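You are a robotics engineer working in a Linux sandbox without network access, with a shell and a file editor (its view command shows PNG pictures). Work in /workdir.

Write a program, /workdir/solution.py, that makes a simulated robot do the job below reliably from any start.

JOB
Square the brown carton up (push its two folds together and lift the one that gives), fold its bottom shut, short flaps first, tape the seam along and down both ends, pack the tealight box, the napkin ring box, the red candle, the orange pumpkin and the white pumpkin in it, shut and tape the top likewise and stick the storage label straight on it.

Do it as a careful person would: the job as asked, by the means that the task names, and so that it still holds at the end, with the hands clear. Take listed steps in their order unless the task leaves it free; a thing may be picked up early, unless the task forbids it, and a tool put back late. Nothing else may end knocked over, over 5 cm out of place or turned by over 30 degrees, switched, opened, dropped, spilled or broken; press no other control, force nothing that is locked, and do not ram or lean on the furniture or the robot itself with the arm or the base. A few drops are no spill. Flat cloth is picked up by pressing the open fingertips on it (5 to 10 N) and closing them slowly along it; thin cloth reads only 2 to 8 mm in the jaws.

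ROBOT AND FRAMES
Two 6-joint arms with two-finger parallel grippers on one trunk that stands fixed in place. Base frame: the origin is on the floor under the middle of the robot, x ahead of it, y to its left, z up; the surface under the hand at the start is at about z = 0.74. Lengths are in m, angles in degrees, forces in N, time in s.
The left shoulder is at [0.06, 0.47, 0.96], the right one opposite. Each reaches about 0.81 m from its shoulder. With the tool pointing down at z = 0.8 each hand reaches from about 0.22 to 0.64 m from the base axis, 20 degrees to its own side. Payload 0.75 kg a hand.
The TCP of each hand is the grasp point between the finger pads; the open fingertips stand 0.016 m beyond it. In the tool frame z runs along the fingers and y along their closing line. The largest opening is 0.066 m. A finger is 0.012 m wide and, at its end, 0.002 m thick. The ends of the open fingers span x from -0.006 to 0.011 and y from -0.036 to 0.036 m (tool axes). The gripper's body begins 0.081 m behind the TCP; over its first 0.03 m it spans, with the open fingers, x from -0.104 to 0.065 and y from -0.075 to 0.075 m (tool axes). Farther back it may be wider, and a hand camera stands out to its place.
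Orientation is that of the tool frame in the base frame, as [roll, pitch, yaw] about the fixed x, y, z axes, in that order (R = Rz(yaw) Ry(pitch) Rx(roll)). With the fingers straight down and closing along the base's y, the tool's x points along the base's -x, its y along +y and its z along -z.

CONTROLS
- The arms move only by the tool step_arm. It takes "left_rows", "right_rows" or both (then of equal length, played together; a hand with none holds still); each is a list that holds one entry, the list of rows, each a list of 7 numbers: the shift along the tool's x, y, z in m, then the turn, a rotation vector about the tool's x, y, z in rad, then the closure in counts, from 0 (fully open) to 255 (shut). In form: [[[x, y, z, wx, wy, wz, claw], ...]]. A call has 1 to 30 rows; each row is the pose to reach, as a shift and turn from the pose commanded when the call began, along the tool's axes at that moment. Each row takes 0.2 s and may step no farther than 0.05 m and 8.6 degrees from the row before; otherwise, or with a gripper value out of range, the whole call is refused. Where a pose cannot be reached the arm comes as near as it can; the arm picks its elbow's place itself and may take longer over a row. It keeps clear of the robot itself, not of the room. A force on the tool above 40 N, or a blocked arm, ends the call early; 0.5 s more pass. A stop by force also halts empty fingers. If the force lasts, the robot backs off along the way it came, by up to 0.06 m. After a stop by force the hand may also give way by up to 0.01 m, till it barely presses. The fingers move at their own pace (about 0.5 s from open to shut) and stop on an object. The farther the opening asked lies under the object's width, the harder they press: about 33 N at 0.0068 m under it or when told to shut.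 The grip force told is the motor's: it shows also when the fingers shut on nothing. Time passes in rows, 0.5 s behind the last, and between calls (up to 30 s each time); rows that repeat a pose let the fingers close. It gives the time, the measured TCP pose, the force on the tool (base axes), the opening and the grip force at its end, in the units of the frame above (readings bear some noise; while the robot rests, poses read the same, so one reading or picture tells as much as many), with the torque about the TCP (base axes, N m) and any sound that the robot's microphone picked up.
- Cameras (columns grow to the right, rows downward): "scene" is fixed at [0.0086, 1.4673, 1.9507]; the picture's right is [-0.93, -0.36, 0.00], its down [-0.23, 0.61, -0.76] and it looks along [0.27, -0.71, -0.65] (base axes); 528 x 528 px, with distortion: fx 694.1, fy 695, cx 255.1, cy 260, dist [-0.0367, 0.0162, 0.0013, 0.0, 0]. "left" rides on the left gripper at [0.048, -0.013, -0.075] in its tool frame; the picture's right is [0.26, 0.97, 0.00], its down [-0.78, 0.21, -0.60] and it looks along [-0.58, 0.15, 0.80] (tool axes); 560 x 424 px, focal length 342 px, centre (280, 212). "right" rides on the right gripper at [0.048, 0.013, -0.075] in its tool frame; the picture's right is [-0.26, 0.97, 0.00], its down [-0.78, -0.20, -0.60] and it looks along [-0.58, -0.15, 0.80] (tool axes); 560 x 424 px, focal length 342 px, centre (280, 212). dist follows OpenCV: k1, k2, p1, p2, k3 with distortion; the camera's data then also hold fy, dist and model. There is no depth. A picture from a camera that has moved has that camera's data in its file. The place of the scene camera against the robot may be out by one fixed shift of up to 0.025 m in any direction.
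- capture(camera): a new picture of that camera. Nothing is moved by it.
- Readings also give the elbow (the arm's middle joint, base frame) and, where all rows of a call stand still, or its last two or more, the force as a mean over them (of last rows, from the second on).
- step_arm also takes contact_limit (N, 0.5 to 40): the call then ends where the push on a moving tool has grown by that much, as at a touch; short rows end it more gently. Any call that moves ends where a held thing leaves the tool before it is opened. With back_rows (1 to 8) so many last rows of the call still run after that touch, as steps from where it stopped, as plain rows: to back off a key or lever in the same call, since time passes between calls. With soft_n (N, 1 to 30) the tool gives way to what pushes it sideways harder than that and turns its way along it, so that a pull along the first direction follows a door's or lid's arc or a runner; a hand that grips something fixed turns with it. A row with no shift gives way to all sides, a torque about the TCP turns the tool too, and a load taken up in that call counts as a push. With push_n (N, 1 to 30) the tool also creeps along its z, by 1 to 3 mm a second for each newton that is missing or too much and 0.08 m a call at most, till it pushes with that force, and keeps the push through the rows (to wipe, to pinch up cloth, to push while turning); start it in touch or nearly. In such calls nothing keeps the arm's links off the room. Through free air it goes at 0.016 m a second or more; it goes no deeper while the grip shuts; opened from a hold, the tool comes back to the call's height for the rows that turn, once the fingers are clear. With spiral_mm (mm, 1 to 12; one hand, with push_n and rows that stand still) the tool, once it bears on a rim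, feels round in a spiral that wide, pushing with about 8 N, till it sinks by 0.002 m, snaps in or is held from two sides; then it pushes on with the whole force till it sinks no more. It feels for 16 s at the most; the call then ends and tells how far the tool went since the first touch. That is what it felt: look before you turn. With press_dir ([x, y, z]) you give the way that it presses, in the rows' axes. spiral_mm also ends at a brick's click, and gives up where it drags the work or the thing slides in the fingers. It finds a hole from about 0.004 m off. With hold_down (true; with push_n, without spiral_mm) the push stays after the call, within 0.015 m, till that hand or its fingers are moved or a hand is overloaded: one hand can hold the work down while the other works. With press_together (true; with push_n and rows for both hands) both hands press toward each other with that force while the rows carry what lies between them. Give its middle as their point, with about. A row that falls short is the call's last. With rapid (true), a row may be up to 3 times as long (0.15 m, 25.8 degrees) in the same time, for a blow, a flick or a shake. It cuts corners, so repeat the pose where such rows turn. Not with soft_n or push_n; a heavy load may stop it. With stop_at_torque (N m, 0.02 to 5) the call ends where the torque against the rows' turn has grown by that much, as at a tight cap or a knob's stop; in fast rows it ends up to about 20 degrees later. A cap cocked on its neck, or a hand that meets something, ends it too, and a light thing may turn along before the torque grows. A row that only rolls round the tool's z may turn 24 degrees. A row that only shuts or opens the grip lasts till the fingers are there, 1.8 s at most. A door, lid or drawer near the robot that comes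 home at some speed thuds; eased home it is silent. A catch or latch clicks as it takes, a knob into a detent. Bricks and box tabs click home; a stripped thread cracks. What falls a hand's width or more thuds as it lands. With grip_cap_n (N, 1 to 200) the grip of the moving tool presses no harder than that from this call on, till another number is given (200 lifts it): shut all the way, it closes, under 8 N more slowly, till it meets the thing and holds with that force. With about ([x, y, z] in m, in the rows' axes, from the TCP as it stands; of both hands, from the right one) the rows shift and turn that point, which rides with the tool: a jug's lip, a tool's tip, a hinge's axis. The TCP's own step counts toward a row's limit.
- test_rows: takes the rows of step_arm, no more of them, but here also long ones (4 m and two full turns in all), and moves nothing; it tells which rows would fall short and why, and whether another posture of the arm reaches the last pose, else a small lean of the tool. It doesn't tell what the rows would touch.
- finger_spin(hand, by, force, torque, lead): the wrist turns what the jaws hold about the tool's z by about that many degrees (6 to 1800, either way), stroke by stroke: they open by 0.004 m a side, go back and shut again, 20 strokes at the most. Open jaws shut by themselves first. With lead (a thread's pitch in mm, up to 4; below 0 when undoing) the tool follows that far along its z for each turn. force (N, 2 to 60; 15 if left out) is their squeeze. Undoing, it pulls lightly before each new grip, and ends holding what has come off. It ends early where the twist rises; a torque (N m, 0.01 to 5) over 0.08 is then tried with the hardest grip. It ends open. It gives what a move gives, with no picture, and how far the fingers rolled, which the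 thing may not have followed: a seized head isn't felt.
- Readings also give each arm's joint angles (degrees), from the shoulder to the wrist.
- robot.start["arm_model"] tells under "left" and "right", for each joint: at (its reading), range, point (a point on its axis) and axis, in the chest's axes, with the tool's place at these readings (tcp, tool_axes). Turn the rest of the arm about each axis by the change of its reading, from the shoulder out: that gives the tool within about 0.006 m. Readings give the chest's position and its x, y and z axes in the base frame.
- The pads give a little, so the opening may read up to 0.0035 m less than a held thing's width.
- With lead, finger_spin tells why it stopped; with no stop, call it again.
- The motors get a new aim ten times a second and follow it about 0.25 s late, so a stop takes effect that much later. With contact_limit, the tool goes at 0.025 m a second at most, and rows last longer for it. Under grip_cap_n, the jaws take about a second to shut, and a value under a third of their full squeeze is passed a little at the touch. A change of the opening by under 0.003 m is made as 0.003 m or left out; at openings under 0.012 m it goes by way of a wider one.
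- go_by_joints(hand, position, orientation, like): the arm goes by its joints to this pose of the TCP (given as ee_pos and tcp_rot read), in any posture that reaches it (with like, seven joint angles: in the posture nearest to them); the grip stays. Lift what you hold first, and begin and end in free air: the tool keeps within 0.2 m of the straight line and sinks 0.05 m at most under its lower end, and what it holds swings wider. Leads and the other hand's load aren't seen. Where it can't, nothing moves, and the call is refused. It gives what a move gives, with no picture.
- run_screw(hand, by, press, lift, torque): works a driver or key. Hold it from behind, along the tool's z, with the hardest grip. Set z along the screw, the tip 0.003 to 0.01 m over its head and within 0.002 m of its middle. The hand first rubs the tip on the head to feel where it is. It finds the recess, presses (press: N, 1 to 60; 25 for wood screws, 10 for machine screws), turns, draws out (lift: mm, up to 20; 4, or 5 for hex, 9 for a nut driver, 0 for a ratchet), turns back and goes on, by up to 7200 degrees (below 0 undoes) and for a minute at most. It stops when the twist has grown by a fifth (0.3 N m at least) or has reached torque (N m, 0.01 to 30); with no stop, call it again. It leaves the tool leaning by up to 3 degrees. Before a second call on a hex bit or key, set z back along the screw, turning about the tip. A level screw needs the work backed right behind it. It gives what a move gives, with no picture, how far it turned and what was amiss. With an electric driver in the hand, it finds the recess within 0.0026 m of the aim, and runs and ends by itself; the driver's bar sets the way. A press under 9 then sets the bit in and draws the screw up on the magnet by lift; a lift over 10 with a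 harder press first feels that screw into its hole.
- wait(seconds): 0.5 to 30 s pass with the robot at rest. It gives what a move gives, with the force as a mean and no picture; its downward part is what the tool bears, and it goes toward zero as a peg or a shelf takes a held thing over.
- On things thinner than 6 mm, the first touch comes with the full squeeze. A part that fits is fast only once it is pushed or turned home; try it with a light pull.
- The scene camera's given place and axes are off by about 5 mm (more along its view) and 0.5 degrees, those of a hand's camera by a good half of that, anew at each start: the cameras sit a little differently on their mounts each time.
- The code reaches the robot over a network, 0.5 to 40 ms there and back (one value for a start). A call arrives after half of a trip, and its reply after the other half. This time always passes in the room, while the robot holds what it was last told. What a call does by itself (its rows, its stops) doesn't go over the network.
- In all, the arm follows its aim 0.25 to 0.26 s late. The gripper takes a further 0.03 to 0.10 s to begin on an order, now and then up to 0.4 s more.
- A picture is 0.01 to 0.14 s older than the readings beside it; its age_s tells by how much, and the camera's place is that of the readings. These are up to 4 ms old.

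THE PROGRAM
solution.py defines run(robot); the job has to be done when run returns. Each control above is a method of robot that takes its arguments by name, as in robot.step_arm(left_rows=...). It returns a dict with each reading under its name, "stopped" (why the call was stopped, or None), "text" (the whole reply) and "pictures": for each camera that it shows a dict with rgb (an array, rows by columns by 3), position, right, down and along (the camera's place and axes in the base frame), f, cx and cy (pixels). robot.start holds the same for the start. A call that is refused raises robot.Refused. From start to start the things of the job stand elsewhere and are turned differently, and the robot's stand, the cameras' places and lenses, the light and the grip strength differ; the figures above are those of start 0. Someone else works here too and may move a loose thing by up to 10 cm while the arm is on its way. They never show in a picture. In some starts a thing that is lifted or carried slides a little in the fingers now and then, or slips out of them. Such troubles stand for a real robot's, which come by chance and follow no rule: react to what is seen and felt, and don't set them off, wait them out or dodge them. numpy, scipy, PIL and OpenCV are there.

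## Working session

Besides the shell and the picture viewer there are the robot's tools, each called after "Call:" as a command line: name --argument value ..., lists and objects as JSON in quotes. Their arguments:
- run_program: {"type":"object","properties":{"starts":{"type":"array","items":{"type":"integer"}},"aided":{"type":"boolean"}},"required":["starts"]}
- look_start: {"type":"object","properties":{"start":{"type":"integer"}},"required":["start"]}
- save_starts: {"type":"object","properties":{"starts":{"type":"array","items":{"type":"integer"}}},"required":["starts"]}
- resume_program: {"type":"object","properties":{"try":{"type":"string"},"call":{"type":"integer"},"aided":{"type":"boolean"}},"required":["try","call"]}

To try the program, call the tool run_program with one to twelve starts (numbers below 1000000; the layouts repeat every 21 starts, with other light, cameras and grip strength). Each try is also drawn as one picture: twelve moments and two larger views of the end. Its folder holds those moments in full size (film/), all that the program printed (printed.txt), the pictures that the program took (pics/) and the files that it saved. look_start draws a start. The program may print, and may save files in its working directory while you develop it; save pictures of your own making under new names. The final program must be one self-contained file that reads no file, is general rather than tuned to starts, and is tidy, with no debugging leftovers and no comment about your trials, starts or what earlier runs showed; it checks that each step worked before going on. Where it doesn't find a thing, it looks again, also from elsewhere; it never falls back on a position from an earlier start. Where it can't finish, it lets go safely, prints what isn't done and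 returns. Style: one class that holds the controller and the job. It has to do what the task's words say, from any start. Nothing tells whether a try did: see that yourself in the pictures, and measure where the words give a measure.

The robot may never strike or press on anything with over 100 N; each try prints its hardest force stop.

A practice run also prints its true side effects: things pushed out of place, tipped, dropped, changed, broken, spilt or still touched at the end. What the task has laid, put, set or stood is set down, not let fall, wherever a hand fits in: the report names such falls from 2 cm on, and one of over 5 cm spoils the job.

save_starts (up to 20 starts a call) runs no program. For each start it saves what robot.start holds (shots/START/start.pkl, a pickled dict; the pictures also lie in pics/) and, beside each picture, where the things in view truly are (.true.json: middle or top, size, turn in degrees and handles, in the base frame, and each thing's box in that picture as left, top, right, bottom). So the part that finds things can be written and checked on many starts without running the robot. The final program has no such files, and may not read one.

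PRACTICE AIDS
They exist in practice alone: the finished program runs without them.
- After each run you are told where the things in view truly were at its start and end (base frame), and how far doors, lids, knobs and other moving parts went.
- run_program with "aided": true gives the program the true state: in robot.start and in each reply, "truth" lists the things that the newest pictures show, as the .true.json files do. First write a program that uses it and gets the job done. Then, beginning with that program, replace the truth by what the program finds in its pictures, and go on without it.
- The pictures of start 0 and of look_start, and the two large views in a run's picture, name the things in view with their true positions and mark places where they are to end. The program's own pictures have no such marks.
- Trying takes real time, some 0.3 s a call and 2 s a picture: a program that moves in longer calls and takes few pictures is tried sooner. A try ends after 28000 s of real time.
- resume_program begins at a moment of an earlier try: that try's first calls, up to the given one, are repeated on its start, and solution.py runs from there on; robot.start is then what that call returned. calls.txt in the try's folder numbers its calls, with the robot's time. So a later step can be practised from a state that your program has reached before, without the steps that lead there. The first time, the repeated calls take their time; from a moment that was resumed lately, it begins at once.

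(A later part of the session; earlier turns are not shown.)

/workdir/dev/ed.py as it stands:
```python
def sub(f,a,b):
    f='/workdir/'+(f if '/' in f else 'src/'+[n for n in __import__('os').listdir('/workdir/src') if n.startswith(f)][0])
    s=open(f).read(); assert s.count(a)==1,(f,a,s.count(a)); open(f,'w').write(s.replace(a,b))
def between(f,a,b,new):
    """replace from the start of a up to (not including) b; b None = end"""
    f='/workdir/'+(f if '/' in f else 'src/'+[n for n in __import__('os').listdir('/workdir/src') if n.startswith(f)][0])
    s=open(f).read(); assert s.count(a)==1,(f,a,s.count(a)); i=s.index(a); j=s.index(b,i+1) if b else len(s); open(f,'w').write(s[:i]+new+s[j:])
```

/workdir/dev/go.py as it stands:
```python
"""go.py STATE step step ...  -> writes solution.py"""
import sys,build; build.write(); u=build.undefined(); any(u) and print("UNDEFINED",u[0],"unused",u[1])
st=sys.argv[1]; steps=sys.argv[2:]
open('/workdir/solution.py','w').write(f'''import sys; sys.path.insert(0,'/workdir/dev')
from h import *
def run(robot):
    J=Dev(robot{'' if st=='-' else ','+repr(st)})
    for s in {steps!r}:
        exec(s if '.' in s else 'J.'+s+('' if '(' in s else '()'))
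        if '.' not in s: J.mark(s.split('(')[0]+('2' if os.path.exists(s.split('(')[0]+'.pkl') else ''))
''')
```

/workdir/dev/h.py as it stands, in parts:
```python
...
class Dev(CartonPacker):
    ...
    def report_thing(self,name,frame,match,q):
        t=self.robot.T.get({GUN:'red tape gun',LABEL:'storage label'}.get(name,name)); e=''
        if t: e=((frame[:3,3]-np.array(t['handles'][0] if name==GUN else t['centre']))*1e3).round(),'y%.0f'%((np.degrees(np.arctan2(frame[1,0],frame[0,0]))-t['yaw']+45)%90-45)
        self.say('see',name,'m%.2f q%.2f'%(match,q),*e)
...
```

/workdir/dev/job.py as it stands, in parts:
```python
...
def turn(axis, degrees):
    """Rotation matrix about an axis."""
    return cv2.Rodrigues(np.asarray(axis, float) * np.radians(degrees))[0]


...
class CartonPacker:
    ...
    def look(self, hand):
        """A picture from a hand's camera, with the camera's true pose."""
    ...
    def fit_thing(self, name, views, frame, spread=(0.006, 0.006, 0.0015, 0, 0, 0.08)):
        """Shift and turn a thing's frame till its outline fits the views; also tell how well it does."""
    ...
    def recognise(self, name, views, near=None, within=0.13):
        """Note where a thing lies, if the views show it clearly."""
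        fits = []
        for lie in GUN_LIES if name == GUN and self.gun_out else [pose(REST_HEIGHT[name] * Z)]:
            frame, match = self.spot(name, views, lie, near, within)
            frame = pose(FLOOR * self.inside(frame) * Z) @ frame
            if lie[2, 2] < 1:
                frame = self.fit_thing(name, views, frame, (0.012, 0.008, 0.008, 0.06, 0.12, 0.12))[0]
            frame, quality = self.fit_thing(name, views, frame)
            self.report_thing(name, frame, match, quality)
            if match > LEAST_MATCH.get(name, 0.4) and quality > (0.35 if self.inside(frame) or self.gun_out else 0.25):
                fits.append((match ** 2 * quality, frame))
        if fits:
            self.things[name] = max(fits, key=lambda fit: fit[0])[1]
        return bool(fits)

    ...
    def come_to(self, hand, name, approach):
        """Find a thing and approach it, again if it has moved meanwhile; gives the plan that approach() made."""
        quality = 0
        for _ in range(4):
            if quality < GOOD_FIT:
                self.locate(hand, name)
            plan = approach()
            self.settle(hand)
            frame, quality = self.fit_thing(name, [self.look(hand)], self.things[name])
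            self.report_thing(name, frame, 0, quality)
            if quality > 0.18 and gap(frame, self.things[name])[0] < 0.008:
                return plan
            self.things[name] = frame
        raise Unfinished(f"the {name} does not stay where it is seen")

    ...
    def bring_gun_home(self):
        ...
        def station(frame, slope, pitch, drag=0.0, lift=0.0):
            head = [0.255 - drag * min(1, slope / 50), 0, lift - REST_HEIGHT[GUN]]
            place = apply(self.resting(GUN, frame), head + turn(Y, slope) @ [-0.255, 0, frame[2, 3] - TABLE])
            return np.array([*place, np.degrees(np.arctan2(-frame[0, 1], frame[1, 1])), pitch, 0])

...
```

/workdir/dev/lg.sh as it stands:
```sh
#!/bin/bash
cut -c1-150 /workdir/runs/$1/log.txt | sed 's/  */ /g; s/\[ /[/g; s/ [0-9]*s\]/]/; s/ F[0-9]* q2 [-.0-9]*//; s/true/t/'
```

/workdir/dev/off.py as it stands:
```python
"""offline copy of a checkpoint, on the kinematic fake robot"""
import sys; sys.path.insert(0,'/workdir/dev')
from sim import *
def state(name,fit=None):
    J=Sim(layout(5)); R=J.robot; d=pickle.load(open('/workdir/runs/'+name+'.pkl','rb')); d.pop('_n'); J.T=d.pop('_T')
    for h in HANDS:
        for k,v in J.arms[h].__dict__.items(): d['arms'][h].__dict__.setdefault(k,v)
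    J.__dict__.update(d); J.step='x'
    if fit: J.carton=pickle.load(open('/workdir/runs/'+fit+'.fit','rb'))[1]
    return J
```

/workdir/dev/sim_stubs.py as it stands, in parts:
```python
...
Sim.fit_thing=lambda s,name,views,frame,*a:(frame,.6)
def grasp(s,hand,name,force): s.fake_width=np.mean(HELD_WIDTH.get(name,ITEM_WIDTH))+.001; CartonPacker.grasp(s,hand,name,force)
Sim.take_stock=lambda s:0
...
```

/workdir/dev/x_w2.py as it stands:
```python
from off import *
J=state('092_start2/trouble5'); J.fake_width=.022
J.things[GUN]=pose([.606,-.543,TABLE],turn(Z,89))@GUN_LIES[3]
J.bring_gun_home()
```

```bash
cd /workdir/dev; python - <<'E'
from ed import *
between('35','            frame, quality = self.fit_thing(name, [self.look(hand)], self.things[name])','            self.things[name] = frame\n        raise','''            view, last = self.look(hand), self.things[name]
            frame, quality = self.fit_thing(name, [view], last)
            ray = (frame - view.frame)[:3, 3]
            frame[:3, 3] += ray * (last - frame)[2, 3] / ray[2]
            self.report_thing(name, frame, 0, quality)
            if quality > 0.18 and gap(frame, last)[0] < 0.008:
                return plan
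''')
E
sed -i 's/^def grasp(s,hand,name,force):/def grasp(s,hand,name,force,w=None):/' sim_stubs.py; python x_w2.py;  python go.py 092_start2/trouble5 'J.recover()' 'J.tidy_gun()' 'J.mark("home")' 'J.go_on(1)'
```

```text
plan right dangle [0.07, 0, 0, 1, 0] 5Traceback (most recent call last):
  File "/workdir/dev/x_w2.py", line 4, in <module>
    J.bring_gun_home()
    ~~~~~~~~~~~~~~~~^^
  File "/workdir/dev/job.py", line 1782, in bring_gun_home
    path = self.come_to("right", GUN, lambda: self.begin("right", dangle, options, self.room(GUN))).path
           ~~~~~~~~~~~~^^^^^^^^^^^^^^^^^^^^^^^^^^^^^^^^^^^^^^^^^^^^^^^^^^^^^^^^^^^^^^^^^^^^^^^^^^^^
  File "/workdir/dev/job.py", line 1223, in come_to
    ray = (frame - view.frame)[:3, 3]
                   ^^^^^^^^^^
AttributeError: 'types.SimpleNamespace' object has no attribute 'frame'
```

Call:
resume_program --try "092_start2" --call 559 --aided true

```text
start 2: the program ran to its end; ended at 1244 s after 181 calls; force stops 0; side effects: none; picture: runs/094_start2/film.png
truly, at the start (base frame, m): brown carton middle [0.5, -0.015, 0.742], turned -90.0 degrees; tealight box middle [0.458, 0.287, 0.758], turned 24.0 degrees; brown carton inside top [0.45, -0.015, 0.828], turned -90.0 degrees; napkin ring box middle [0.707, 0.177, 0.76], turned -99.0 degrees; red candle middle [0.455, 0.159, 0.761], turned -153.0 degrees; orange pumpkin middle [0.454, 0.38, 0.762], turned 103.0 degrees; white pumpkin middle [0.367, 0.191, 0.762], turned 41.0 degrees; storage label middle [0.725, -0.44, 0.815], turned -90.0 degrees; brown carton front bottom flap middle [0.401, -0.015, 0.742], turned to 0.0 degrees (shut 90.0, open 0.0); brown carton left bottom flap middle [0.405, 0.02, 0.749], turned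 to 0.0 degrees (shut 90.0, open 0.0); brown carton back bottom flap middle [0.401, -0.185, 0.752], turned to 0.0 degrees (shut 90.0, open 0.0); brown carton left wall middle [0.5, 0.02, 0.749], turned to 2.0 degrees (shut 90.0, open 0.0); brown carton back wall middle [0.5, -0.185, 0.752], turned to 178.0 degrees (shut 90.0, open 0.0); brown carton left top flap middle [0.595, 0.02, 0.749], turned to 0.0 degrees (shut 90.0, open 0.0); brown carton front top flap middle [0.599, -0.015, 0.742], turned to 0.0 degrees (shut 90.0, open 0.0); brown carton back top flap middle [0.599, -0.185, 0.752], turned to 0.0 degrees (shut 90.0, open 0.0)
truly, at the end (base frame, m): brown carton middle [0.347, -0.136, 0.881], turned -57.0 degrees; tealight box middle [0.458, 0.287, 0.758], turned 24.0 degrees; brown carton inside top [0.42, -0.089, 0.931], turned -57.0 degrees; napkin ring box middle [0.707, 0.177, 0.76], turned -99.0 degrees; red candle middle [0.455, 0.159, 0.761], turned -153.0 degrees; orange pumpkin middle [0.454, 0.38, 0.762], turned 103.0 degrees; white pumpkin middle [0.367, 0.191, 0.762], turned 41.0 degrees; storage label middle [0.725, -0.44, 0.815], turned -90.0 degrees; brown carton right bottom flap middle [0.465, -0.157, 0.933], turned to 90.0 degrees (shut 90.0, open 0.0); brown carton right wall middle [0.487, -0.194, 0.881], turned to 87.7 degrees (shut 90.0, open 0.0); brown carton left bottom flap middle [0.378, -0.026, 0.933], turned to 90.0 degrees (shut 90.0, open 0.0); brown carton left wall middle [0.356, 0.011, 0.881], turned to 87.7 degrees (shut 90.0, open 0.0); brown carton front bottom flap middle [0.383, -0.113, 0.937], turned to 90.2 degrees (shut 90.0, open 0.0); brown carton back bottom flap middle [0.46, -0.071, 0.937], turned to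 90.3 degrees (shut 90.0, open 0.0); brown carton right top flap middle [0.487, -0.195, 0.787], turned to 0.0 degrees (shut 90.0, open 0.0); brown carton left top flap middle [0.356, 0.011, 0.787], turned to 0.0 degrees (shut 90.0, open 0.0)
truly, parts that move: brown carton front bottom flap turns from 90 (shut) to 0 (open) degrees: 0 at the start, 0 to 90.3 on the way, 90.2 at the end; brown carton left bottom flap turns from 90 (shut) to 0 (open) degrees: 0 at the start, 0 to 90 on the way, 90 at the end; brown carton back bottom flap turns from 90 (shut) to 0 (open) degrees: 0 at the start, 0 to 90.3 on the way, 90.3 at the end; brown carton left wall turns from 90 (shut) to 0 (open) degrees: 2 at the start, 2 to 87.7 on the way, 87.7 at the end; brown carton back wall turns from 90 (shut) to 0 (open) degrees: 178 at the start, 92.3 to 178 on the way, 92.3 at the end; brown carton left top flap turns from 90 (shut) to 0 (open) degrees: 0 at the start, 0 to 0 on the way, 0 at the end; brown carton front top flap turns from 90 (shut) to 0 (open) degrees: 0 at the start, 0 to 1.3 on the way, 1 at the end; brown carton back top flap turns from 90 (shut) to 0 (open) degrees: 0 at the start, 0 to 0.7 on the way, 0.7 at the end
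resumed 559 909.7 914.8
The carton is packed, taped and labelled.
```

```bash
cd /workdir/dev; ./lg.sh 094_start2 | grep -v "q0.[012]\|rw=" | cut -c1-100
```

```text
[570] see tape gun m0.48 q0.33 [17. 276. 11.] y-39
[592] see tape gun m1.58 q0.35 [19. 3. -6.] y-0
[592] gun back (np.float64(0.12385151632722562), np.float64(177.7306759339652))
[595] see tape gun m0.55 q0.30 [-10. 0. 9.] y-32
[595] see tape gun m1.03 q0.40 [11. 1. -8.] y-2
[595] plan right dangle [0, 0, 0, 1, 0] 7
[598] see tape gun m0.00 q0.65 [18. -13. -8.] y1
[598] plan right dangle [0, 0, 0, 1, 0] 7
[600] see tape gun m0.00 q0.76 [16. -13. -8.] y1
[602] grasp tape gun 0.0218 14.8
[603] dangle [-19 15 6] slope 25 hd 95 foot 0.726 e [1 -1 -1] w21.8 [-1. 0. -6.]
[604] dangle [-17 15 -4] slope 52 hd 91 foot 0.717 e [0 1 0] w22.2 [1. -0. -6.]
[605] dangle [-15 9 -11] slope 75 hd 72 foot 0.716 e [-2 1 -3] w22.2 [0. 1. -8.]
[606] dangle [-13 7 -14] slope 80 hd 36 foot 0.777 e [1 1 -1] w21.8 [1. 0. -6.]
[607] dangle [-17 5 -15] slope 79 hd 38 foot 0.780 e [-1 -1 1] w21.8 [-4. -1. -7.]
[608] dangle [-20 0 -16] slope 80 hd 45 foot 0.782 e [0 -1 2] w21.8 [-5. -1. -6.]
[609] dangle [-22 -3 -20] slope 80 hd 50 foot 0.778 e [1 0 2] w21.8 [-6. -0. -7.]
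[610] dangle [-22 -7 -20] slope 79 hd 58 foot 0.779 e [-1 0 2] w21.8 [-6. -0. -6.]
[611] dangle [-22 -11 -21] slope 77 hd 65 foot 0.779 e [1 0 2] w21.8 [-7. -0. -7.]
[612] dangle [-21 -12 -26] slope 74 hd 48 foot 0.757 e [5 -1 2] w21.8 [8. -1. -3.]
[613] dangle [-16 -14 -26] slope 66 hd 23 foot 0.725 e [2 1 6] w22.9 [0. 0. 4.]
[614] dangle [-12 -12 -24] slope 55 hd 20 foot 0.726 e [2 0 2] w22.6 [6. 0. -2.]
[615] dangle [-6 -9 -22] slope 41 hd 18 foot 0.728 e [3 0 3] w22.6 [7. -0. -3.]
[616] dangle [0 -7 -18] slope 28 hd 17 foot 0.729 e [2 -1 2] w22.6 [1. 0. 1.]
[617] dangle [5 -5 -14] slope 12 hd 18 foot 0.738 e [1 -2 1] w22.2 [1. -1. 1.]
[618] dangle [9 -3 -6] slope -5 hd 20 foot 0.730 e [3 -1 3] w21.8 [-6. -1. 7.]
[624] see tape gun m1.52 q0.69 [4. 5. 3.] y0
[624] see tape gun m0.98 q0.33 [25. 5. -36.] y1
[624] gun back (np.float64(0.016146572319913594), np.float64(0.18144334273355167))
[625] MARK home
[625] STEP seal
[625] work place 0.43 -0.055 35.0 0.0059 t
[625] gain taping 0.0023
[628] see tape gun m1.54 q0.71 [4. 6. 4.] y0
[628] plan right take [60, 0, 0] 20
[631] see tape gun m0.00 q0.61 [4. 5. 4.] y0
[635] grasp tape gun 0.0218 31.3
[635] plan right lift [68, -45, 0] 16
[636] [-54 -462 34] t [-52 -462 36] sw [-1 0] w21.8 
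[644] gun fit q0.55 [-7. -1. -7.] [2.4 -1. 0.2]
[644] [-1 -122 183] t [-1 -128 179] sw [1 0] w21.8 
[650] carton q0.46 err [7. 6. 1.] y0.7 skew -2.2 [88. 90. 87. 90.]
[650] ftf=1.3 lw=87.7 C(347 -137 881 y-58 t90)
[650] plan right up [76] 50
[650] plan right roll [80, 0, 0] 47
[652] plan left straddle [40] 50
[655] check ('left',) q0.38 [-3. 1. -1.]
[658] hold ftf=1.3 lw=87.7 C(346 -136 882 y-58 t90) |l e-3,1,0 F-4.9,7.9,17 w65.5 |r e0,0,-2 F3.0,1.
[661] set [2 -99 74] t [0 -104 71] sw [1 -1] w21.8 
[677] rips [-100. -89. -70. -50. -26. -10.]
[678] plan left bear [0.06, 0.05, 45, 60] 16
[684] hold lw=87.7 C(346 -136 881 y-57 t90) |l e0,-3,1 F0.8,-0.9,16 w29.6 |r e2,1,-2 F-7.1,-7.9,12 w
[704] 0.3 [1 104 67] t [0 99 70] sw [1 -1] w21.8 
[705] 0.3 [0 110 67] t [-2 107 70] sw [0 -1] w21.8 rip
[705] rips [-10. 14. 35. 52. 70. 91. 110.]
[714] tuck 86.7816 46.504 56.7816 20 10.95
[715] !! step_arm None ['heard: snap']
[716] [-241 -179 312] t [-246 -184 311] sw [-1 -1] w21.8 ripsnap
[716] plan right lay [68, 0, 3] 25
[720] [-49 -465 -109] t [-48 -470 -107] sw [0 -1] w21.8 ripsnap
[727] see tape gun m1.53 q0.72 [2. 5. 5.] y1
[727] see tape gun m0.97 q0.32 [21. 4. -32.] y1
[727] gun back (np.float64(0.005268271814802446), np.float64(0.20528275140374044))
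[733] carton q0.46 err [6. 7. 1.] y0.8 skew -2.0 [88. 90. 87. 90.]
[739] tape . . . 67 68 70 72 73 72 72 71 72 74 72 . . . .
[739] tape . . . 52 50 49 47 46 44 41 36 32 28 25 25 . . .
[739] tape . . . 51 53 54 58 60 62 63 65 66 68 70 71 75 71 71
[739] tape 63 60 62 17 14 12 11 12 12 14 15 17 20 21 16 . . .
[740] MARK seal
```

```bash
cd /workdir/dev; python - <<'E'
from ed import *
sub('35','(0.012, 0.008, 0.008, 0.06, 0.12, 0.12)','(*(0.011 - 0.01 * np.abs(lie[2, :3])), 0.06, 0.12, 0.12)')
sub('50','head = [0.255 - drag','head = [0.263 - drag')
E
sed -i 's/^Sim.look=.*/Sim.look=lambda s,h:SimpleNamespace(rgb=1,frame=s.tool(h)@s.arms[h].mount)/' sim_stubs.py; python x_w2.py; STEPS=work python sim.py 13 | cut -c1-100; python go.py - 'J.LETGO=1' 'J.work()'
```

```text
plan right dangle [0.07, 0, 0, 1, 0] 5
grasp tape gun 0.023 0
13 ok t=917 calls=462 cpu=49 {'ft': '36,-6,35', 'twist': 0.43, 'up': ' 76 76', 'roll': ' 80,0,0 80,2
```

Call:
run_program --starts '[7,9,10,11,12,13,14,15,17,18,19,20]' --aided true

```text
start 7: the program ran to its end; ended at 1304 s after 785 calls; force stops 0; side effects: none; picture: runs/095_start7/film.png
truly, at the start (base frame, m): brown carton middle [0.5, -0.038, 0.742], turned -82.0 degrees; tealight box middle [0.554, 0.301, 0.758], turned -136.0 degrees; brown carton inside top [0.451, -0.045, 0.828], turned -82.0 degrees; napkin ring box middle [0.495, 0.424, 0.76], turned 149.0 degrees; red candle middle [0.499, 0.146, 0.761], turned 87.0 degrees; orange pumpkin middle [0.358, 0.21, 0.762], turned -171.0 degrees; white pumpkin middle [0.374, 0.292, 0.762], turned -177.0 degrees; storage label middle [0.689, -0.444, 0.815], turned -126.0 degrees; brown carton front bottom flap middle [0.402, -0.053, 0.742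], turned to 0.0 degrees (shut 90.0, open 0.0); brown carton left bottom flap middle [0.401, -0.017, 0.749], turned to 0.0 degrees (shut 90.0, open 0.0); brown carton left wall middle [0.495, -0.003, 0.749], turned to 2.0 degrees (shut 90.0, open 0.0); brown carton back bottom flap middle [0.427, -0.221, 0.752], turned to 0.0 degrees (shut 90.0, open 0.0); brown carton left top flap middle [0.589, 0.01, 0.749], turned to 0.0 degrees (shut 90.0, open 0.0); brown carton back wall middle [0.525, -0.206, 0.752], turned to 178.0 degrees (shut 90.0, open 0.0); brown carton front top flap middle [0.598, -0.024, 0.742], turned to 0.0 degrees (shut 90.0, open 0.0)
truly, at the end (base frame, m): brown carton middle [0.444, 0.023, 0.797], turned -52.0 degrees; storage label middle [0.408, -0.005, 0.855], turned 38.0 degrees; red tape gun middle [0.431, -0.454, 0.769], turned 6.0 degrees; brown carton right top flap middle [0.424, -0.093, 0.849], turned to 90.0 degrees (shut 90.0, open 0.0); brown carton right wall middle [0.451, -0.127, 0.797], turned to 89.5 degrees (shut 90.0, open 0.0); brown carton back top flap middle [0.342, -0.058, 0.853], turned to 90.2 degrees (shut 90.0, open 0.0); brown carton back wall middle [0.308, -0.085, 0.797], turned to 90.5 degrees (shut 90.0, open 0.0); brown carton left top flap middle [0.327, 0.031, 0.849], turned to 90.0 degrees (shut 90.0, open 0.0); brown carton left wall middle [0.301, 0.065, 0.797], turned to 89.5 degrees (shut 90.0, open 0.0)
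truly, parts that move: brown carton front bottom flap turns from 90 (shut) to 0 (open) degrees: 0 at the start, 0 to 90.3 on the way, 90 at the end; brown carton left bottom flap turns from 90 (shut) to 0 (open) degrees: 0 at the start, 0 to 132.8 on the way, 89.7 at the end; brown carton left wall turns from 90 (shut) to 0 (open) degrees: 2 at the start, 2 to 135 on the way, 89.5 at the end; brown carton back bottom flap turns from 90 (shut) to 0 (open) degrees: 0 at the start, -0.3 to 90.3 on the way, 90 at the end; brown carton left top flap turns from 90 (shut) to 0 (open) degrees: 0 at the start, -2.2 to 128.4 on the way, 90 at the end; brown carton back wall turns from 90 (shut) to 0 (open) degrees: 178 at the start, 45 to 178 on the way, 90.5 at the end; brown carton front top flap turns from 90 (shut) to 0 (open) degrees: 0 at the start, -0.1 to 90.3 on the way, 90.3 at the end; brown carton back top flap turns from 90 (shut) to 0 (open) degrees: 0 at the start, -2.5 to 90.3 on the way, 90.2 at the end
The carton is packed, taped and labelled.

start 9: the program ran to its end; ended at 1328 s after 775 calls; force stops 0; side effects: none; picture: runs/095_start9/film.png
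truly, at the start (base frame, m): brown carton middle [0.483, 0.013, 0.742], turned -107.0 degrees; tealight box middle [0.65, 0.206, 0.758], turned -112.0 degrees; brown carton inside top [0.436, 0.028, 0.828], turned -107.0 degrees; napkin ring box middle [0.55, 0.242, 0.76], turned 53.0 degrees; red candle middle [0.406, 0.246, 0.761], turned -6.0 degrees; orange pumpkin middle [0.355, 0.376, 0.762], turned -130.0 degrees; white pumpkin middle [0.32, 0.218, 0.762], turned 137.0 degrees; storage label middle [0.669, -0.451, 0.815], turned -117.0 degrees; brown carton back bottom flap middle [0.338, -0.12, 0.752], turned to 0.0 degrees (shut 90.0, open 0.0); brown carton back wall middle [0.433, -0.149, 0.752], turned to 178.0 degrees (shut 90.0, open 0.0); brown carton front bottom flap middle [0.389, 0.042, 0.742], turned to 0.0 degrees (shut 90.0, open 0.0); brown carton left bottom flap middle [0.403, 0.075, 0.749], turned to 0.0 degrees (shut 90.0, open 0.0); brown carton back top flap middle [0.527, -0.178, 0.752], turned to 0.0 degrees (shut 90.0, open 0.0); brown carton left wall middle [0.493, 0.047, 0.749], turned to 2.0 degrees (shut 90.0, open 0.0); brown carton front top flap middle [0.577, -0.016, 0.742], turned to 0.0 degrees (shut 90.0, open 0.0); brown carton left top flap middle [0.584, 0.019, 0.749], turned to 0.0 degrees (shut 90.0, open 0.0)
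truly, at the end (base frame, m): brown carton middle [0.448, 0.019, 0.797], turned -51.0 degrees; storage label middle [0.415, -0.008, 0.855], turned 39.0 degrees; red tape gun middle [0.418, -0.42, 0.769], turned 9.0 degrees; brown carton right top flap middle [0.43, -0.098, 0.849], turned to 90.0 degrees (shut 90.0, open 0.0); brown carton right wall middle [0.457, -0.131, 0.797], turned to 89.5 degrees (shut 90.0, open 0.0); brown carton back top flap middle [0.347, -0.064, 0.853], turned to 90.2 degrees (shut 90.0, open 0.0); brown carton back wall middle [0.313, -0.091, 0.797], turned to 90.5 degrees (shut 90.0, open 0.0)
truly, parts that move: brown carton back bottom flap turns from 90 (shut) to 0 (open) degrees: 0 at the start, 0 to 90.3 on the way, 90 at the end; brown carton back wall turns from 90 (shut) to 0 (open) degrees: 178 at the start, 45 to 178 on the way, 90.5 at the end; brown carton front bottom flap turns from 90 (shut) to 0 (open) degrees: 0 at the start, 0 to 90.3 on the way, 90 at the end; brown carton left bottom flap turns from 90 (shut) to 0 (open) degrees: 0 at the start, 0 to 125.2 on the way, 89.7 at the end; brown carton back top flap turns from 90 (shut) to 0 (open) degrees: 0 at the start, -2.4 to 90.3 on the way, 90.2 at the end; brown carton left wall turns from 90 (shut) to 0 (open) degrees: 2 at the start, 2 to 135 on the way, 89.5 at the end; brown carton front top flap turns from 90 (shut) to 0 (open) degrees: 0 at the start, 0 to 90.3 on the way, 90.3 at the end; brown carton left top flap turns from 90 (shut) to 0 (open) degrees: 0 at the start, 0 to 128.2 on the way, 90 at the end
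The carton is packed, taped and labelled.

start 10: the program ran to its end; ended at 1424 s after 869 calls; force stops 0; side effects: none; picture: runs/095_start10/film.png
truly, at the start (base frame, m): brown carton middle [0.403, 0.0, 0.742], turned -77.0 degrees; tealight box middle [0.553, 0.243, 0.758], turned -178.0 degrees; brown carton inside top [0.355, -0.011, 0.828], turned -77.0 degrees; napkin ring box middle [0.443, 0.307, 0.76], turned -58.0 degrees; red candle middle [0.569, 0.336, 0.761], turned 131.0 degrees; orange pumpkin middle [0.606, 0.121, 0.762], turned -97.0 degrees; white pumpkin middle [0.291, 0.288, 0.762], turned 126.0 degrees; storage label middle [0.71, -0.353, 0.815], turned -64.0 degrees; brown carton left bottom flap middle [0.303, 0.013, 0.749], turned to 0.0 degrees (shut 90.0, open 0.0); brown carton front bottom flap middle [0.307, -0.022, 0.742], turned to 0.0 degrees (shut 90.0, open 0.0); brown carton left wall middle [0.395, 0.034, 0.749], turned to 2.0 degrees (shut 90.0, open 0.0); brown carton back bottom flap middle [0.345, -0.188, 0.752], turned to 0.0 degrees (shut 90.0, open 0.0); brown carton back wall middle [0.441, -0.166, 0.752], turned to 178.0 degrees (shut 90.0, open 0.0); brown carton right bottom flap middle [0.356, -0.221, 0.745], turned to -0.0 degrees (shut 90.0, open 0.0); brown carton left top flap middle [0.488, 0.055, 0.749], turned to 0.0 degrees (shut 90.0, open 0.0); brown carton right wall middle [0.449, -0.2, 0.745], turned to 2.0 degrees (shut 90.0, open 0.0)
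truly, at the end (base frame, m): brown carton middle [0.437, 0.015, 0.797], turned -53.0 degrees; storage label middle [0.711, -0.354, 0.815], turned -64.0 degrees; red tape gun middle [0.415, -0.423, 0.769], turned -1.0 degrees; brown carton right top flap middle [0.414, -0.1, 0.849], turned to 90.0 degrees (shut 90.0, open 0.0); brown carton right wall middle [0.44, -0.135, 0.797], turned to 89.5 degrees (shut 90.0, open 0.0); brown carton back top flap middle [0.333, -0.064, 0.853], turned to 90.2 degrees (shut 90.0, open 0.0); brown carton back wall middle [0.298, -0.089, 0.797], turned to 90.5 degrees (shut 90.0, open 0.0)
truly, parts that move: brown carton left bottom flap turns from 90 (shut) to 0 (open) degrees: 0 at the start, 0 to 129.3 on the way, 89.8 at the end; brown carton front bottom flap turns from 90 (shut) to 0 (open) degrees: 0 at the start, 0 to 90.3 on the way, 90.1 at the end; brown carton left wall turns from 90 (shut) to 0 (open) degrees: 2 at the start, 2 to 135 on the way, 89.5 at the end; brown carton back bottom flap turns from 90 (shut) to 0 (open) degrees: 0 at the start, -0.3 to 90.3 on the way, 90.1 at the end; brown carton back wall turns from 90 (shut) to 0 (open) degrees: 178 at the start, 45 to 178 on the way, 90.5 at the end; brown carton right bottom flap turns from 90 (shut) to 0 (open) degrees: -0 at the start, -0 to 127.3 on the way, 89.7 at the end; brown carton left top flap turns from 90 (shut) to 0 (open) degrees: 0 at the start, -2.4 to 124.9 on the way, 90 at the end; brown carton right wall turns from 90 (shut) to 0 (open) degrees: 2 at the start, 2 to 135 on the way, 89.5 at the end
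Not done: lay the label on; press the label on; bring the hands clear.

start 11: the program ran to its end; ended at 1451 s after 866 calls; force stops 0; side effects: none; picture: runs/095_start11/film.png
truly, at the start (base frame, m): brown carton middle [0.408, 0.002, 0.742], turned -84.0 degrees; tealight box middle [0.656, 0.138, 0.758], turned 88.0 degrees; brown carton inside top [0.359, -0.003, 0.828], turned -84.0 degrees; napkin ring box middle [0.544, 0.237, 0.76], turned 60.0 degrees; red candle middle [0.441, 0.315, 0.761], turned -170.0 degrees; orange pumpkin middle [0.374, 0.185, 0.762], turned -168.0 degrees; white pumpkin middle [0.324, 0.282, 0.762], turned 1.0 degrees; storage label middle [0.658, -0.342, 0.815], turned -89.0 degrees; brown carton front bottom flap middle [0.31, -0.008, 0.742], turned to 0.0 degrees (shut 90.0, open 0.0); brown carton left bottom flap middle [0.31, 0.027, 0.749], turned to 0.0 degrees (shut 90.0, open 0.0); brown carton back bottom flap middle [0.328, -0.177, 0.752], turned to 0.0 degrees (shut 90.0, open 0.0); brown carton left wall middle [0.405, 0.037, 0.749], turned to 2.0 degrees (shut 90.0, open 0.0); brown carton back wall middle [0.426, -0.167, 0.752], turned to 178.0 degrees (shut 90.0, open 0.0); brown carton front top flap middle [0.507, 0.013, 0.742], turned to 0.0 degrees (shut 90.0, open 0.0); brown carton left top flap middle [0.499, 0.047, 0.749], turned to 0.0 degrees (shut 90.0, open 0.0); brown carton back top flap middle [0.525, -0.156, 0.752], turned to 0.0 degrees (shut 90.0, open 0.0)
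truly, at the end (base frame, m): brown carton middle [0.434, 0.026, 0.797], turned -52.0 degrees; storage label middle [0.4, -0.001, 0.855], turned 38.0 degrees; red tape gun middle [0.416, -0.381, 0.769], turned 17.0 degrees; brown carton right top flap middle [0.413, -0.091, 0.849], turned to 90.0 degrees (shut 90.0, open 0.0); brown carton right wall middle [0.44, -0.125, 0.797], turned to 89.0 degrees (shut 90.0, open 0.0); brown carton back top flap middle [0.332, -0.056, 0.853], turned to 90.2 degrees (shut 90.0, open 0.0); brown carton back wall middle [0.298, -0.082, 0.797], turned to 91.0 degrees (shut 90.0, open 0.0); brown carton left top flap middle [0.318, 0.035, 0.849], turned to 90.0 degrees (shut 90.0, open 0.0); brown carton left wall middle [0.291, 0.068, 0.797], turned to 89.0 degrees (shut 90.0, open 0.0)
truly, parts that move: brown carton front bottom flap turns from 90 (shut) to 0 (open) degrees: 0 at the start, 0 to 90.3 on the way, 90.1 at the end; brown carton left bottom flap turns from 90 (shut) to 0 (open) degrees: 0 at the start, 0 to 127.9 on the way, 89.8 at the end; brown carton back bottom flap turns from 90 (shut) to 0 (open) degrees: 0 at the start, -0.3 to 90.3 on the way, 90.2 at the end; brown carton left wall turns from 90 (shut) to 0 (open) degrees: 2 at the start, 2 to 135 on the way, 89 at the end; brown carton back wall turns from 90 (shut) to 0 (open) degrees: 178 at the start, 45 to 178 on the way, 91 at the end; brown carton front top flap turns from 90 (shut) to 0 (open) degrees: 0 at the start, -0.1 to 90.3 on the way, 90.3 at the end; brown carton left top flap turns from 90 (shut) to 0 (open) degrees: 0 at the start, -3.1 to 130.4 on the way, 90 at the end; brown carton back top flap turns from 90 (shut) to 0 (open) degrees: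 0 at the start, -2.4 to 90.3 on the way, 90.2 at the end
The carton is packed, taped and labelled.

start 12: the program ran to its end; ended at 1317 s after 780 calls; force stops 0; side effects: none; picture: runs/095_start12/film.png
truly, at the start (base frame, m): brown carton middle [0.382, -0.047, 0.742], turned -89.0 degrees; tealight box middle [0.538, 0.394, 0.758], turned -141.0 degrees; brown carton inside top [0.332, -0.048, 0.828], turned -89.0 degrees; napkin ring box middle [0.443, 0.178, 0.76], turned 45.0 degrees; red candle middle [0.516, 0.282, 0.761], turned -59.0 degrees; orange pumpkin middle [0.676, 0.152, 0.762], turned -144.0 degrees; white pumpkin middle [0.359, 0.427, 0.762], turned 52.0 degrees; storage label middle [0.692, -0.413, 0.815], turned -81.0 degrees; brown carton front bottom flap middle [0.283, -0.049, 0.742], turned to 0.0 degrees (shut 90.0, open 0.0); brown carton back bottom flap middle [0.287, -0.219, 0.752], turned to 0.0 degrees (shut 90.0, open 0.0); brown carton back wall middle [0.386, -0.216, 0.752], turned to 178.0 degrees (shut 90.0, open 0.0); brown carton left bottom flap middle [0.286, -0.014, 0.749], turned to 0.0 degrees (shut 90.0, open 0.0); brown carton left wall middle [0.381, -0.012, 0.749], turned to 2.0 degrees (shut 90.0, open 0.0); brown carton front top flap middle [0.481, -0.044, 0.742], turned to 0.0 degrees (shut 90.0, open 0.0); brown carton left top flap middle [0.476, -0.009, 0.749], turned to 0.0 degrees (shut 90.0, open 0.0); brown carton back top flap middle [0.485, -0.214, 0.752], turned to 0.0 degrees (shut 90.0, open 0.0)
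truly, at the end (base frame, m): brown carton middle [0.446, 0.024, 0.797], turned -54.0 degrees; storage label middle [0.692, -0.413, 0.815], turned -81.0 degrees; red tape gun middle [0.434, -0.506, 0.769], turned 3.0 degrees; brown carton right top flap middle [0.423, -0.095, 0.849], turned to 90.0 degrees (shut 90.0, open 0.0); brown carton right wall middle [0.45, -0.129, 0.797], turned to 87.7 degrees (shut 90.0, open 0.0); brown carton back top flap middle [0.344, -0.059, 0.853], turned to 90.2 degrees (shut 90.0, open 0.0); brown carton back wall middle [0.31, -0.084, 0.797], turned to 92.3 degrees (shut 90.0, open 0.0); brown carton left top flap middle [0.332, 0.034, 0.849], turned to 90.0 degrees (shut 90.0, open 0.0); brown carton left wall middle [0.306, 0.068, 0.797], turned to 87.7 degrees (shut 90.0, open 0.0)
truly, parts that move: brown carton front bottom flap turns from 90 (shut) to 0 (open) degrees: 0 at the start, -2.8 to 90.3 on the way, 90 at the end; brown carton back bottom flap turns from 90 (shut) to 0 (open) degrees: 0 at the start, -3.2 to 90.3 on the way, 90 at the end; brown carton back wall turns from 90 (shut) to 0 (open) degrees: 178 at the start, 48.2 to 178 on the way, 92.3 at the end; brown carton left bottom flap turns from 90 (shut) to 0 (open) degrees: 0 at the start, 0 to 130.7 on the way, 89.7 at the end; brown carton left wall turns from 90 (shut) to 0 (open) degrees: 2 at the start, 2 to 131.8 on the way, 87.7 at the end; brown carton front top flap turns from 90 (shut) to 0 (open) degrees: 0 at the start, -0.4 to 90.3 on the way, 90.2 at the end; brown carton left top flap turns from 90 (shut) to 0 (open) degrees: 0 at the start, -3 to 130.9 on the way, 90 at the end; brown carton back top flap turns from 90 (shut) to 0 (open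) degrees: 0 at the start, -2.5 to 90.3 on the way, 90.2 at the end
The carton is packed, taped and labelled.

start 13: the program ran to its end; ended at 1382 s after 838 calls; force stops 0; side effects: none; picture: runs/095_start13/film.png
truly, at the start (base frame, m): brown carton middle [0.391, 0.14, 0.742], turned -94.0 degrees; tealight box middle [0.391, 0.502, 0.758], turned -53.0 degrees; brown carton inside top [0.342, 0.143, 0.828], turned -94.0 degrees; napkin ring box middle [0.628, 0.128, 0.76], turned 115.0 degrees; red candle middle [0.603, 0.229, 0.761], turned -4.0 degrees; orange pumpkin middle [0.509, 0.358, 0.762], turned 2.0 degrees; white pumpkin middle [0.293, 0.501, 0.762], turned -118.0 degrees; storage label middle [0.649, -0.373, 0.815], turned -125.0 degrees; brown carton back wall middle [0.379, -0.03, 0.752], turned to 178.0 degrees (shut 90.0, open 0.0); brown carton back bottom flap middle [0.281, -0.023, 0.752], turned to 0.0 degrees (shut 90.0, open 0.0); brown carton back top flap middle [0.478, -0.037, 0.752], turned to 0.0 degrees (shut 90.0, open 0.0); brown carton front bottom flap middle [0.293, 0.147, 0.742], turned to 0.0 degrees (shut 90.0, open 0.0); brown carton left wall middle [0.394, 0.175, 0.749], turned to 2.0 degrees (shut 90.0, open 0.0); brown carton left bottom flap middle [0.299, 0.181, 0.749], turned to 0.0 degrees (shut 90.0, open 0.0); brown carton front top flap middle [0.49, 0.133, 0.742], turned to 0.0 degrees (shut 90.0, open 0.0); brown carton left top flap middle [0.488, 0.168, 0.749], turned to 0.0 degrees (shut 90.0, open 0.0)
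truly, at the end (base frame, m): brown carton middle [0.426, 0.023, 0.797], turned -52.0 degrees; storage label middle [0.392, -0.008, 0.855], turned 38.0 degrees; red tape gun middle [0.399, -0.349, 0.769], turned 27.0 degrees; brown carton right top flap middle [0.408, -0.096, 0.849], turned to 90.0 degrees (shut 90.0, open 0.0); brown carton right wall middle [0.436, -0.129, 0.797], turned to 87.8 degrees (shut 90.0, open 0.0); brown carton back top flap middle [0.328, -0.063, 0.853], turned to 90.2 degrees (shut 90.0, open 0.0); brown carton back wall middle [0.294, -0.09, 0.797], turned to 92.2 degrees (shut 90.0, open 0.0); label feeder middle [0.67, -0.388, 0.777], turned -125.0 degrees
truly, parts that move: brown carton back wall turns from 90 (shut) to 0 (open) degrees: 178 at the start, 45.1 to 178 on the way, 92.2 at the end; brown carton back bottom flap turns from 90 (shut) to 0 (open) degrees: 0 at the start, 0 to 90.3 on the way, 90.1 at the end; brown carton back top flap turns from 90 (shut) to 0 (open) degrees: 0 at the start, -2.5 to 90.3 on the way, 90.2 at the end; brown carton front bottom flap turns from 90 (shut) to 0 (open) degrees: 0 at the start, 0 to 90.3 on the way, 90 at the end; brown carton left wall turns from 90 (shut) to 0 (open) degrees: 2 at the start, 2 to 134.9 on the way, 87.8 at the end; brown carton left bottom flap turns from 90 (shut) to 0 (open) degrees: 0 at the start, 0 to 132.4 on the way, 89.8 at the end; brown carton front top flap turns from 90 (shut) to 0 (open) degrees: 0 at the start, 0 to 90.3 on the way, 90.3 at the end; brown carton left top flap turns from 90 (shut) to 0 (open) degrees: 0 at the start, -2.2 to 126.7 on the way, 90 at the end
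The carton is packed, taped and labelled.

start 14: the program did not end by itself; ended at 35 s after 38 calls; force stops 0; side effects: none; picture: runs/095_start14/film.png
truly, at the start (base frame, m): brown carton middle [0.402, 0.058, 0.742], turned -82.0 degrees; tealight box middle [0.469, 0.409, 0.758], turned -164.0 degrees; brown carton inside top [0.353, 0.052, 0.828], turned -82.0 degrees; napkin ring box middle [0.606, 0.21, 0.76], turned 94.0 degrees; red candle middle [0.72, 0.197, 0.761], turned 51.0 degrees; orange pumpkin middle [0.444, 0.285, 0.762], turned 29.0 degrees; white pumpkin middle [0.631, 0.329, 0.762], turned 18.0 degrees; storage label middle [0.667, -0.313, 0.815], turned -110.0 degrees; brown carton back bottom flap middle [0.326, -0.123, 0.752], turned to 0.0 degrees (shut 90.0, open 0.0); brown carton front bottom flap middle [0.304, 0.045, 0.742], turned to 0.0 degrees (shut 90.0, open 0.0); brown carton back wall middle [0.424, -0.11, 0.752], turned to 178.0 degrees (shut 90.0, open 0.0); brown carton left bottom flap middle [0.303, 0.081, 0.749], turned to 0.0 degrees (shut 90.0, open 0.0); brown carton left wall middle [0.397, 0.093, 0.749], turned to 2.0 degrees (shut 90.0, open 0.0); brown carton back top flap middle [0.522, -0.097, 0.752], turned to 0.0 degrees (shut 90.0, open 0.0); brown carton front top flap middle [0.5, 0.071, 0.742], turned to 0.0 degrees (shut 90.0, open 0.0); brown carton left top flap middle [0.491, 0.106, 0.749], turned to 0.0 degrees (shut 90.0, open 0.0)
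truly, at the end (base frame, m): brown carton middle [0.402, 0.058, 0.742], turned -82.0 degrees; tealight box middle [0.469, 0.409, 0.758], turned -164.0 degrees; brown carton inside top [0.353, 0.052, 0.828], turned -82.0 degrees; napkin ring box middle [0.606, 0.21, 0.76], turned 94.0 degrees; red candle middle [0.72, 0.197, 0.761], turned 51.0 degrees; orange pumpkin middle [0.444, 0.285, 0.762], turned 29.0 degrees; white pumpkin middle [0.631, 0.329, 0.762], turned 18.0 degrees; storage label middle [0.667, -0.313, 0.815], turned -110.0 degrees; red tape gun middle [0.406, -0.38, 0.769], turned 10.0 degrees; brown carton right wall middle [0.429, -0.145, 0.745], turned to 2.0 degrees (shut 90.0, open 0.0); brown carton right top flap middle [0.523, -0.132, 0.745], turned to -0.0 degrees (shut 90.0, open 0.0); brown carton back wall middle [0.424, -0.11, 0.752], turned to 178.0 degrees (shut 90.0, open 0.0); label feeder middle [0.692, -0.322, 0.777], turned -110.0 degrees; brown carton back top flap middle [0.522, -0.097, 0.752], turned to 0.0 degrees (shut 90.0, open 0.0); brown carton right bottom flap middle [0.335, -0.157, 0.745], turned to -0.0 degrees (shut 90.0, open 0.0); brown carton back bottom flap middle [0.326, -0.123, 0.752], turned to 0.0 degrees (shut 90.0, open 0.0)
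truly, parts that move: brown carton back bottom flap turns from 90 (shut) to 0 (open) degrees: 0 at the start, 0 to 0 on the way, 0 at the end; brown carton front bottom flap turns from 90 (shut) to 0 (open) degrees: 0 at the start, 0 to 0 on the way, 0 at the end; brown carton back wall turns from 90 (shut) to 0 (open) degrees: 178 at the start, 178 to 178 on the way, 178 at the end; brown carton left bottom flap turns from 90 (shut) to 0 (open) degrees: 0 at the start, 0 to 0 on the way, 0 at the end; brown carton left wall turns from 90 (shut) to 0 (open) degrees: 2 at the start, 2 to 2 on the way, 2 at the end; brown carton back top flap turns from 90 (shut) to 0 (open) degrees: 0 at the start, 0 to 0 on the way, 0 at the end; brown carton front top flap turns from 90 (shut) to 0 (open) degrees: 0 at the start, 0 to 0 on the way, 0 at the end; brown carton left top flap turns from 90 (shut) to 0 (open) degrees: 0 at the start, 0 to 0 on the way, 0 at the end

start 15: the program ran to its end; ended at 1602 s after 942 calls; force stops 0; side effects: none; picture: runs/095_start15/film.png
truly, at the start (base frame, m): brown carton middle [0.45, 0.085, 0.742], turned -90.0 degrees; tealight box middle [0.649, 0.204, 0.758], turned -11.0 degrees; brown carton inside top [0.4, 0.085, 0.828], turned -90.0 degrees; napkin ring box middle [0.511, 0.484, 0.76], turned -28.0 degrees; red candle middle [0.639, 0.375, 0.761], turned 73.0 degrees; orange pumpkin middle [0.489, 0.307, 0.762], turned -167.0 degrees; white pumpkin middle [0.638, 0.295, 0.762], turned 14.0 degrees; storage label middle [0.675, -0.34, 0.815], turned -90.0 degrees; brown carton back bottom flap middle [0.351, -0.085, 0.752], turned to 0.0 degrees (shut 90.0, open 0.0); brown carton front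 bottom flap middle [0.351, 0.085, 0.742], turned to 0.0 degrees (shut 90.0, open 0.0); brown carton left bottom flap middle [0.355, 0.12, 0.749], turned to 0.0 degrees (shut 90.0, open 0.0); brown carton back wall middle [0.45, -0.085, 0.752], turned to 178.0 degrees (shut 90.0, open 0.0); brown carton left wall middle [0.45, 0.12, 0.749], turned to 2.0 degrees (shut 90.0, open 0.0); brown carton back top flap middle [0.549, -0.085, 0.752], turned to 0.0 degrees (shut 90.0, open 0.0); brown carton front top flap middle [0.549, 0.085, 0.742], turned to 0.0 degrees (shut 90.0, open 0.0); brown carton left top flap middle [0.545, 0.12, 0.749], turned to 0.0 degrees (shut 90.0, open 0.0)
truly, at the end (base frame, m): brown carton middle [0.47, -0.014, 0.797], turned -58.0 degrees; storage label middle [0.435, -0.036, 0.855], turned 33.0 degrees; red tape gun middle [0.43, -0.359, 0.769], turned 10.0 degrees; brown carton right top flap middle [0.439, -0.128, 0.849], turned to 90.0 degrees (shut 90.0, open 0.0); brown carton right wall middle [0.462, -0.165, 0.797], turned to 89.0 degrees (shut 90.0, open 0.0); brown carton back top flap middle [0.361, -0.086, 0.853], turned to 90.1 degrees (shut 90.0, open 0.0); brown carton back wall middle [0.324, -0.109, 0.797], turned to 91.0 degrees (shut 90.0, open 0.0)
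truly, parts that move: brown carton back bottom flap turns from 90 (shut) to 0 (open) degrees: 0 at the start, -0.1 to 90.3 on the way, 90 at the end; brown carton front bottom flap turns from 90 (shut) to 0 (open) degrees: 0 at the start, 0 to 90.3 on the way, 90 at the end; brown carton left bottom flap turns from 90 (shut) to 0 (open) degrees: 0 at the start, 0 to 125.2 on the way, 89.8 at the end; brown carton back wall turns from 90 (shut) to 0 (open) degrees: 178 at the start, 45 to 178 on the way, 91 at the end; brown carton left wall turns from 90 (shut) to 0 (open) degrees: 2 at the start, 2 to 135 on the way, 89 at the end; brown carton back top flap turns from 90 (shut) to 0 (open) degrees: 0 at the start, -2.6 to 90.3 on the way, 90.1 at the end; brown carton front top flap turns from 90 (shut) to 0 (open) degrees: 0 at the start, -0.3 to 90.3 on the way, 90.3 at the end; brown carton left top flap turns from 90 (shut) to 0 (open) degrees: 0 at the start, -3 to 130.4 on the way, 90 at the end
The carton is packed, taped and labelled.

start 17: the program ran to its end; ended at 1602 s after 996 calls; force stops 0; side effects: none; picture: runs/095_start17/film.png
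truly, at the start (base frame, m): brown carton middle [0.414, 0.062, 0.742], turned -96.0 degrees; tealight box middle [0.466, 0.255, 0.758], turned 103.0 degrees; brown carton inside top [0.365, 0.068, 0.828], turned -96.0 degrees; napkin ring box middle [0.37, 0.392, 0.76], turned -96.0 degrees; red candle middle [0.509, 0.5, 0.761], turned 37.0 degrees; orange pumpkin middle [0.675, 0.176, 0.762], turned -17.0 degrees; white pumpkin middle [0.611, 0.39, 0.762], turned -118.0 degrees; storage label middle [0.668, -0.324, 0.815], turned -88.0 degrees; brown carton back bottom flap middle [0.297, -0.096, 0.752], turned to 0.0 degrees (shut 90.0, open 0.0); brown carton front bottom flap middle [0.316, 0.073, 0.742], turned to 0.0 degrees (shut 90.0, open 0.0); brown carton back wall middle [0.395, -0.107, 0.752], turned to 178.0 degrees (shut 90.0, open 0.0); brown carton left bottom flap middle [0.324, 0.108, 0.749], turned to 0.0 degrees (shut 90.0, open 0.0); brown carton left wall middle [0.418, 0.097, 0.749], turned to 2.0 degrees (shut 90.0, open 0.0); brown carton back top flap middle [0.493, -0.118, 0.752], turned to 0.0 degrees (shut 90.0, open 0.0); brown carton front top flap middle [0.512, 0.051, 0.742], turned to 0.0 degrees (shut 90.0, open 0.0); brown carton left top flap middle [0.512, 0.086, 0.749], turned to 0.0 degrees (shut 90.0, open 0.0)
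truly, at the end (base frame, m): brown carton middle [0.449, 0.009, 0.797], turned -54.0 degrees; storage label middle [0.414, -0.015, 0.855], turned 35.0 degrees; red tape gun middle [0.418, -0.395, 0.769], turned -6.0 degrees; brown carton right top flap middle [0.425, -0.106, 0.849], turned to 90.0 degrees (shut 90.0, open 0.0); brown carton right wall middle [0.45, -0.141, 0.797], turned to 89.7 degrees (shut 90.0, open 0.0); brown carton back top flap middle [0.344, -0.068, 0.853], turned to 90.2 degrees (shut 90.0, open 0.0); brown carton back wall middle [0.309, -0.093, 0.797], turned to 90.3 degrees (shut 90.0, open 0.0)
truly, parts that move: brown carton back bottom flap turns from 90 (shut) to 0 (open) degrees: 0 at the start, -0.5 to 90.3 on the way, 90 at the end; brown carton front bottom flap turns from 90 (shut) to 0 (open) degrees: 0 at the start, 0 to 90.3 on the way, 90 at the end; brown carton back wall turns from 90 (shut) to 0 (open) degrees: 178 at the start, 45 to 178 on the way, 90.3 at the end; brown carton left bottom flap turns from 90 (shut) to 0 (open) degrees: 0 at the start, 0 to 128.8 on the way, 89.7 at the end; brown carton left wall turns from 90 (shut) to 0 (open) degrees: 2 at the start, 2 to 135 on the way, 89.7 at the end; brown carton back top flap turns from 90 (shut) to 0 (open) degrees: 0 at the start, -2.4 to 90.3 on the way, 90.2 at the end; brown carton front top flap turns from 90 (shut) to 0 (open) degrees: 0 at the start, 0 to 90.3 on the way, 90.3 at the end; brown carton left top flap turns from 90 (shut) to 0 (open) degrees: 0 at the start, 0 to 125.1 on the way, 90 at the end
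The carton is packed, taped and labelled.

start 18: the program ran to its end; ended at 1409 s after 798 calls; force stops 1, the hardest at 40 N; side effects: white pumpkin was let fall 4 cm into its place; picture: runs/095_start18/film.png
truly, at the start (base frame, m): brown carton middle [0.398, -0.046, 0.742], turned -104.0 degrees; tealight box middle [0.357, 0.177, 0.758], turned 37.0 degrees; brown carton inside top [0.35, -0.035, 0.828], turned -104.0 degrees; napkin ring box middle [0.453, 0.341, 0.76], turned -84.0 degrees; red candle middle [0.476, 0.24, 0.761], turned -172.0 degrees; orange pumpkin middle [0.558, 0.248, 0.762], turned -95.0 degrees; white pumpkin middle [0.376, 0.355, 0.762], turned -83.0 degrees; storage label middle [0.667, -0.372, 0.815], turned -96.0 degrees; brown carton back wall middle [0.358, -0.212, 0.752], turned to 178.0 degrees (shut 90.0, open 0.0); brown carton back bottom flap middle [0.262, -0.188, 0.752], turned to 0.0 degrees (shut 90.0, open 0.0); brown carton front bottom flap middle [0.302, -0.023, 0.742], turned to 0.0 degrees (shut 90.0, open 0.0); brown carton left wall middle [0.407, -0.012, 0.749], turned to 2.0 degrees (shut 90.0, open 0.0); brown carton left bottom flap middle [0.314, 0.01, 0.749], turned to 0.0 degrees (shut 90.0, open 0.0); brown carton right wall middle [0.35, -0.246, 0.745], turned to 2.0 degrees (shut 90.0, open 0.0); brown carton right bottom flap middle [0.258, -0.223, 0.745], turned to -0.0 degrees (shut 90.0, open 0.0); brown carton back top flap middle [0.454, -0.235, 0.752], turned to 0.0 degrees (shut 90.0, open 0.0)
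truly, at the end (base frame, m): brown carton middle [0.429, 0.011, 0.797], turned -55.0 degrees; storage label middle [0.667, -0.372, 0.815], turned -96.0 degrees; red tape gun middle [0.351, -0.285, 0.767], turned 37.0 degrees; brown carton right top flap middle [0.404, -0.107, 0.85], turned to 88.9 degrees (shut 90.0, open 0.0); brown carton back top flap middle [0.319, -0.075, 0.879], turned to 53.2 degrees (shut 90.0, open 0.0); brown carton right wall middle [0.43, -0.141, 0.797], turned to 87.7 degrees (shut 90.0, open 0.0); brown carton back wall middle [0.291, -0.095, 0.797], turned to 92.3 degrees (shut 90.0, open 0.0)
truly, parts that move: brown carton back wall turns from 90 (shut) to 0 (open) degrees: 178 at the start, 45.2 to 178 on the way, 92.3 at the end; brown carton back bottom flap turns from 90 (shut) to 0 (open) degrees: 0 at the start, -16.3 to 90.3 on the way, 90 at the end; brown carton front bottom flap turns from 90 (shut) to 0 (open) degrees: 0 at the start, -12.6 to 90.3 on the way, 90.1 at the end; brown carton left wall turns from 90 (shut) to 0 (open) degrees: 2 at the start, 2 to 134.8 on the way, 87.7 at the end; brown carton left bottom flap turns from 90 (shut) to 0 (open) degrees: 0 at the start, 0 to 124.8 on the way, 89.8 at the end; brown carton right wall turns from 90 (shut) to 0 (open) degrees: 2 at the start, 2 to 134.8 on the way, 87.7 at the end; brown carton right bottom flap turns from 90 (shut) to 0 (open) degrees: -0 at the start, -0 to 131.8 on the way, 89.7 at the end; brown carton back top flap turns from 90 (shut) to 0 (open) degrees: 0 at the start, -2.5 to 90.3 on the way, 53.2 at the end
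Not done: tape the top and put the gun back; lay the label on; press the label on; bring the hands clear.

start 19: the program ran to its end; ended at 1532 s after 939 calls; force stops 0; side effects: none; picture: runs/095_start19/film.png
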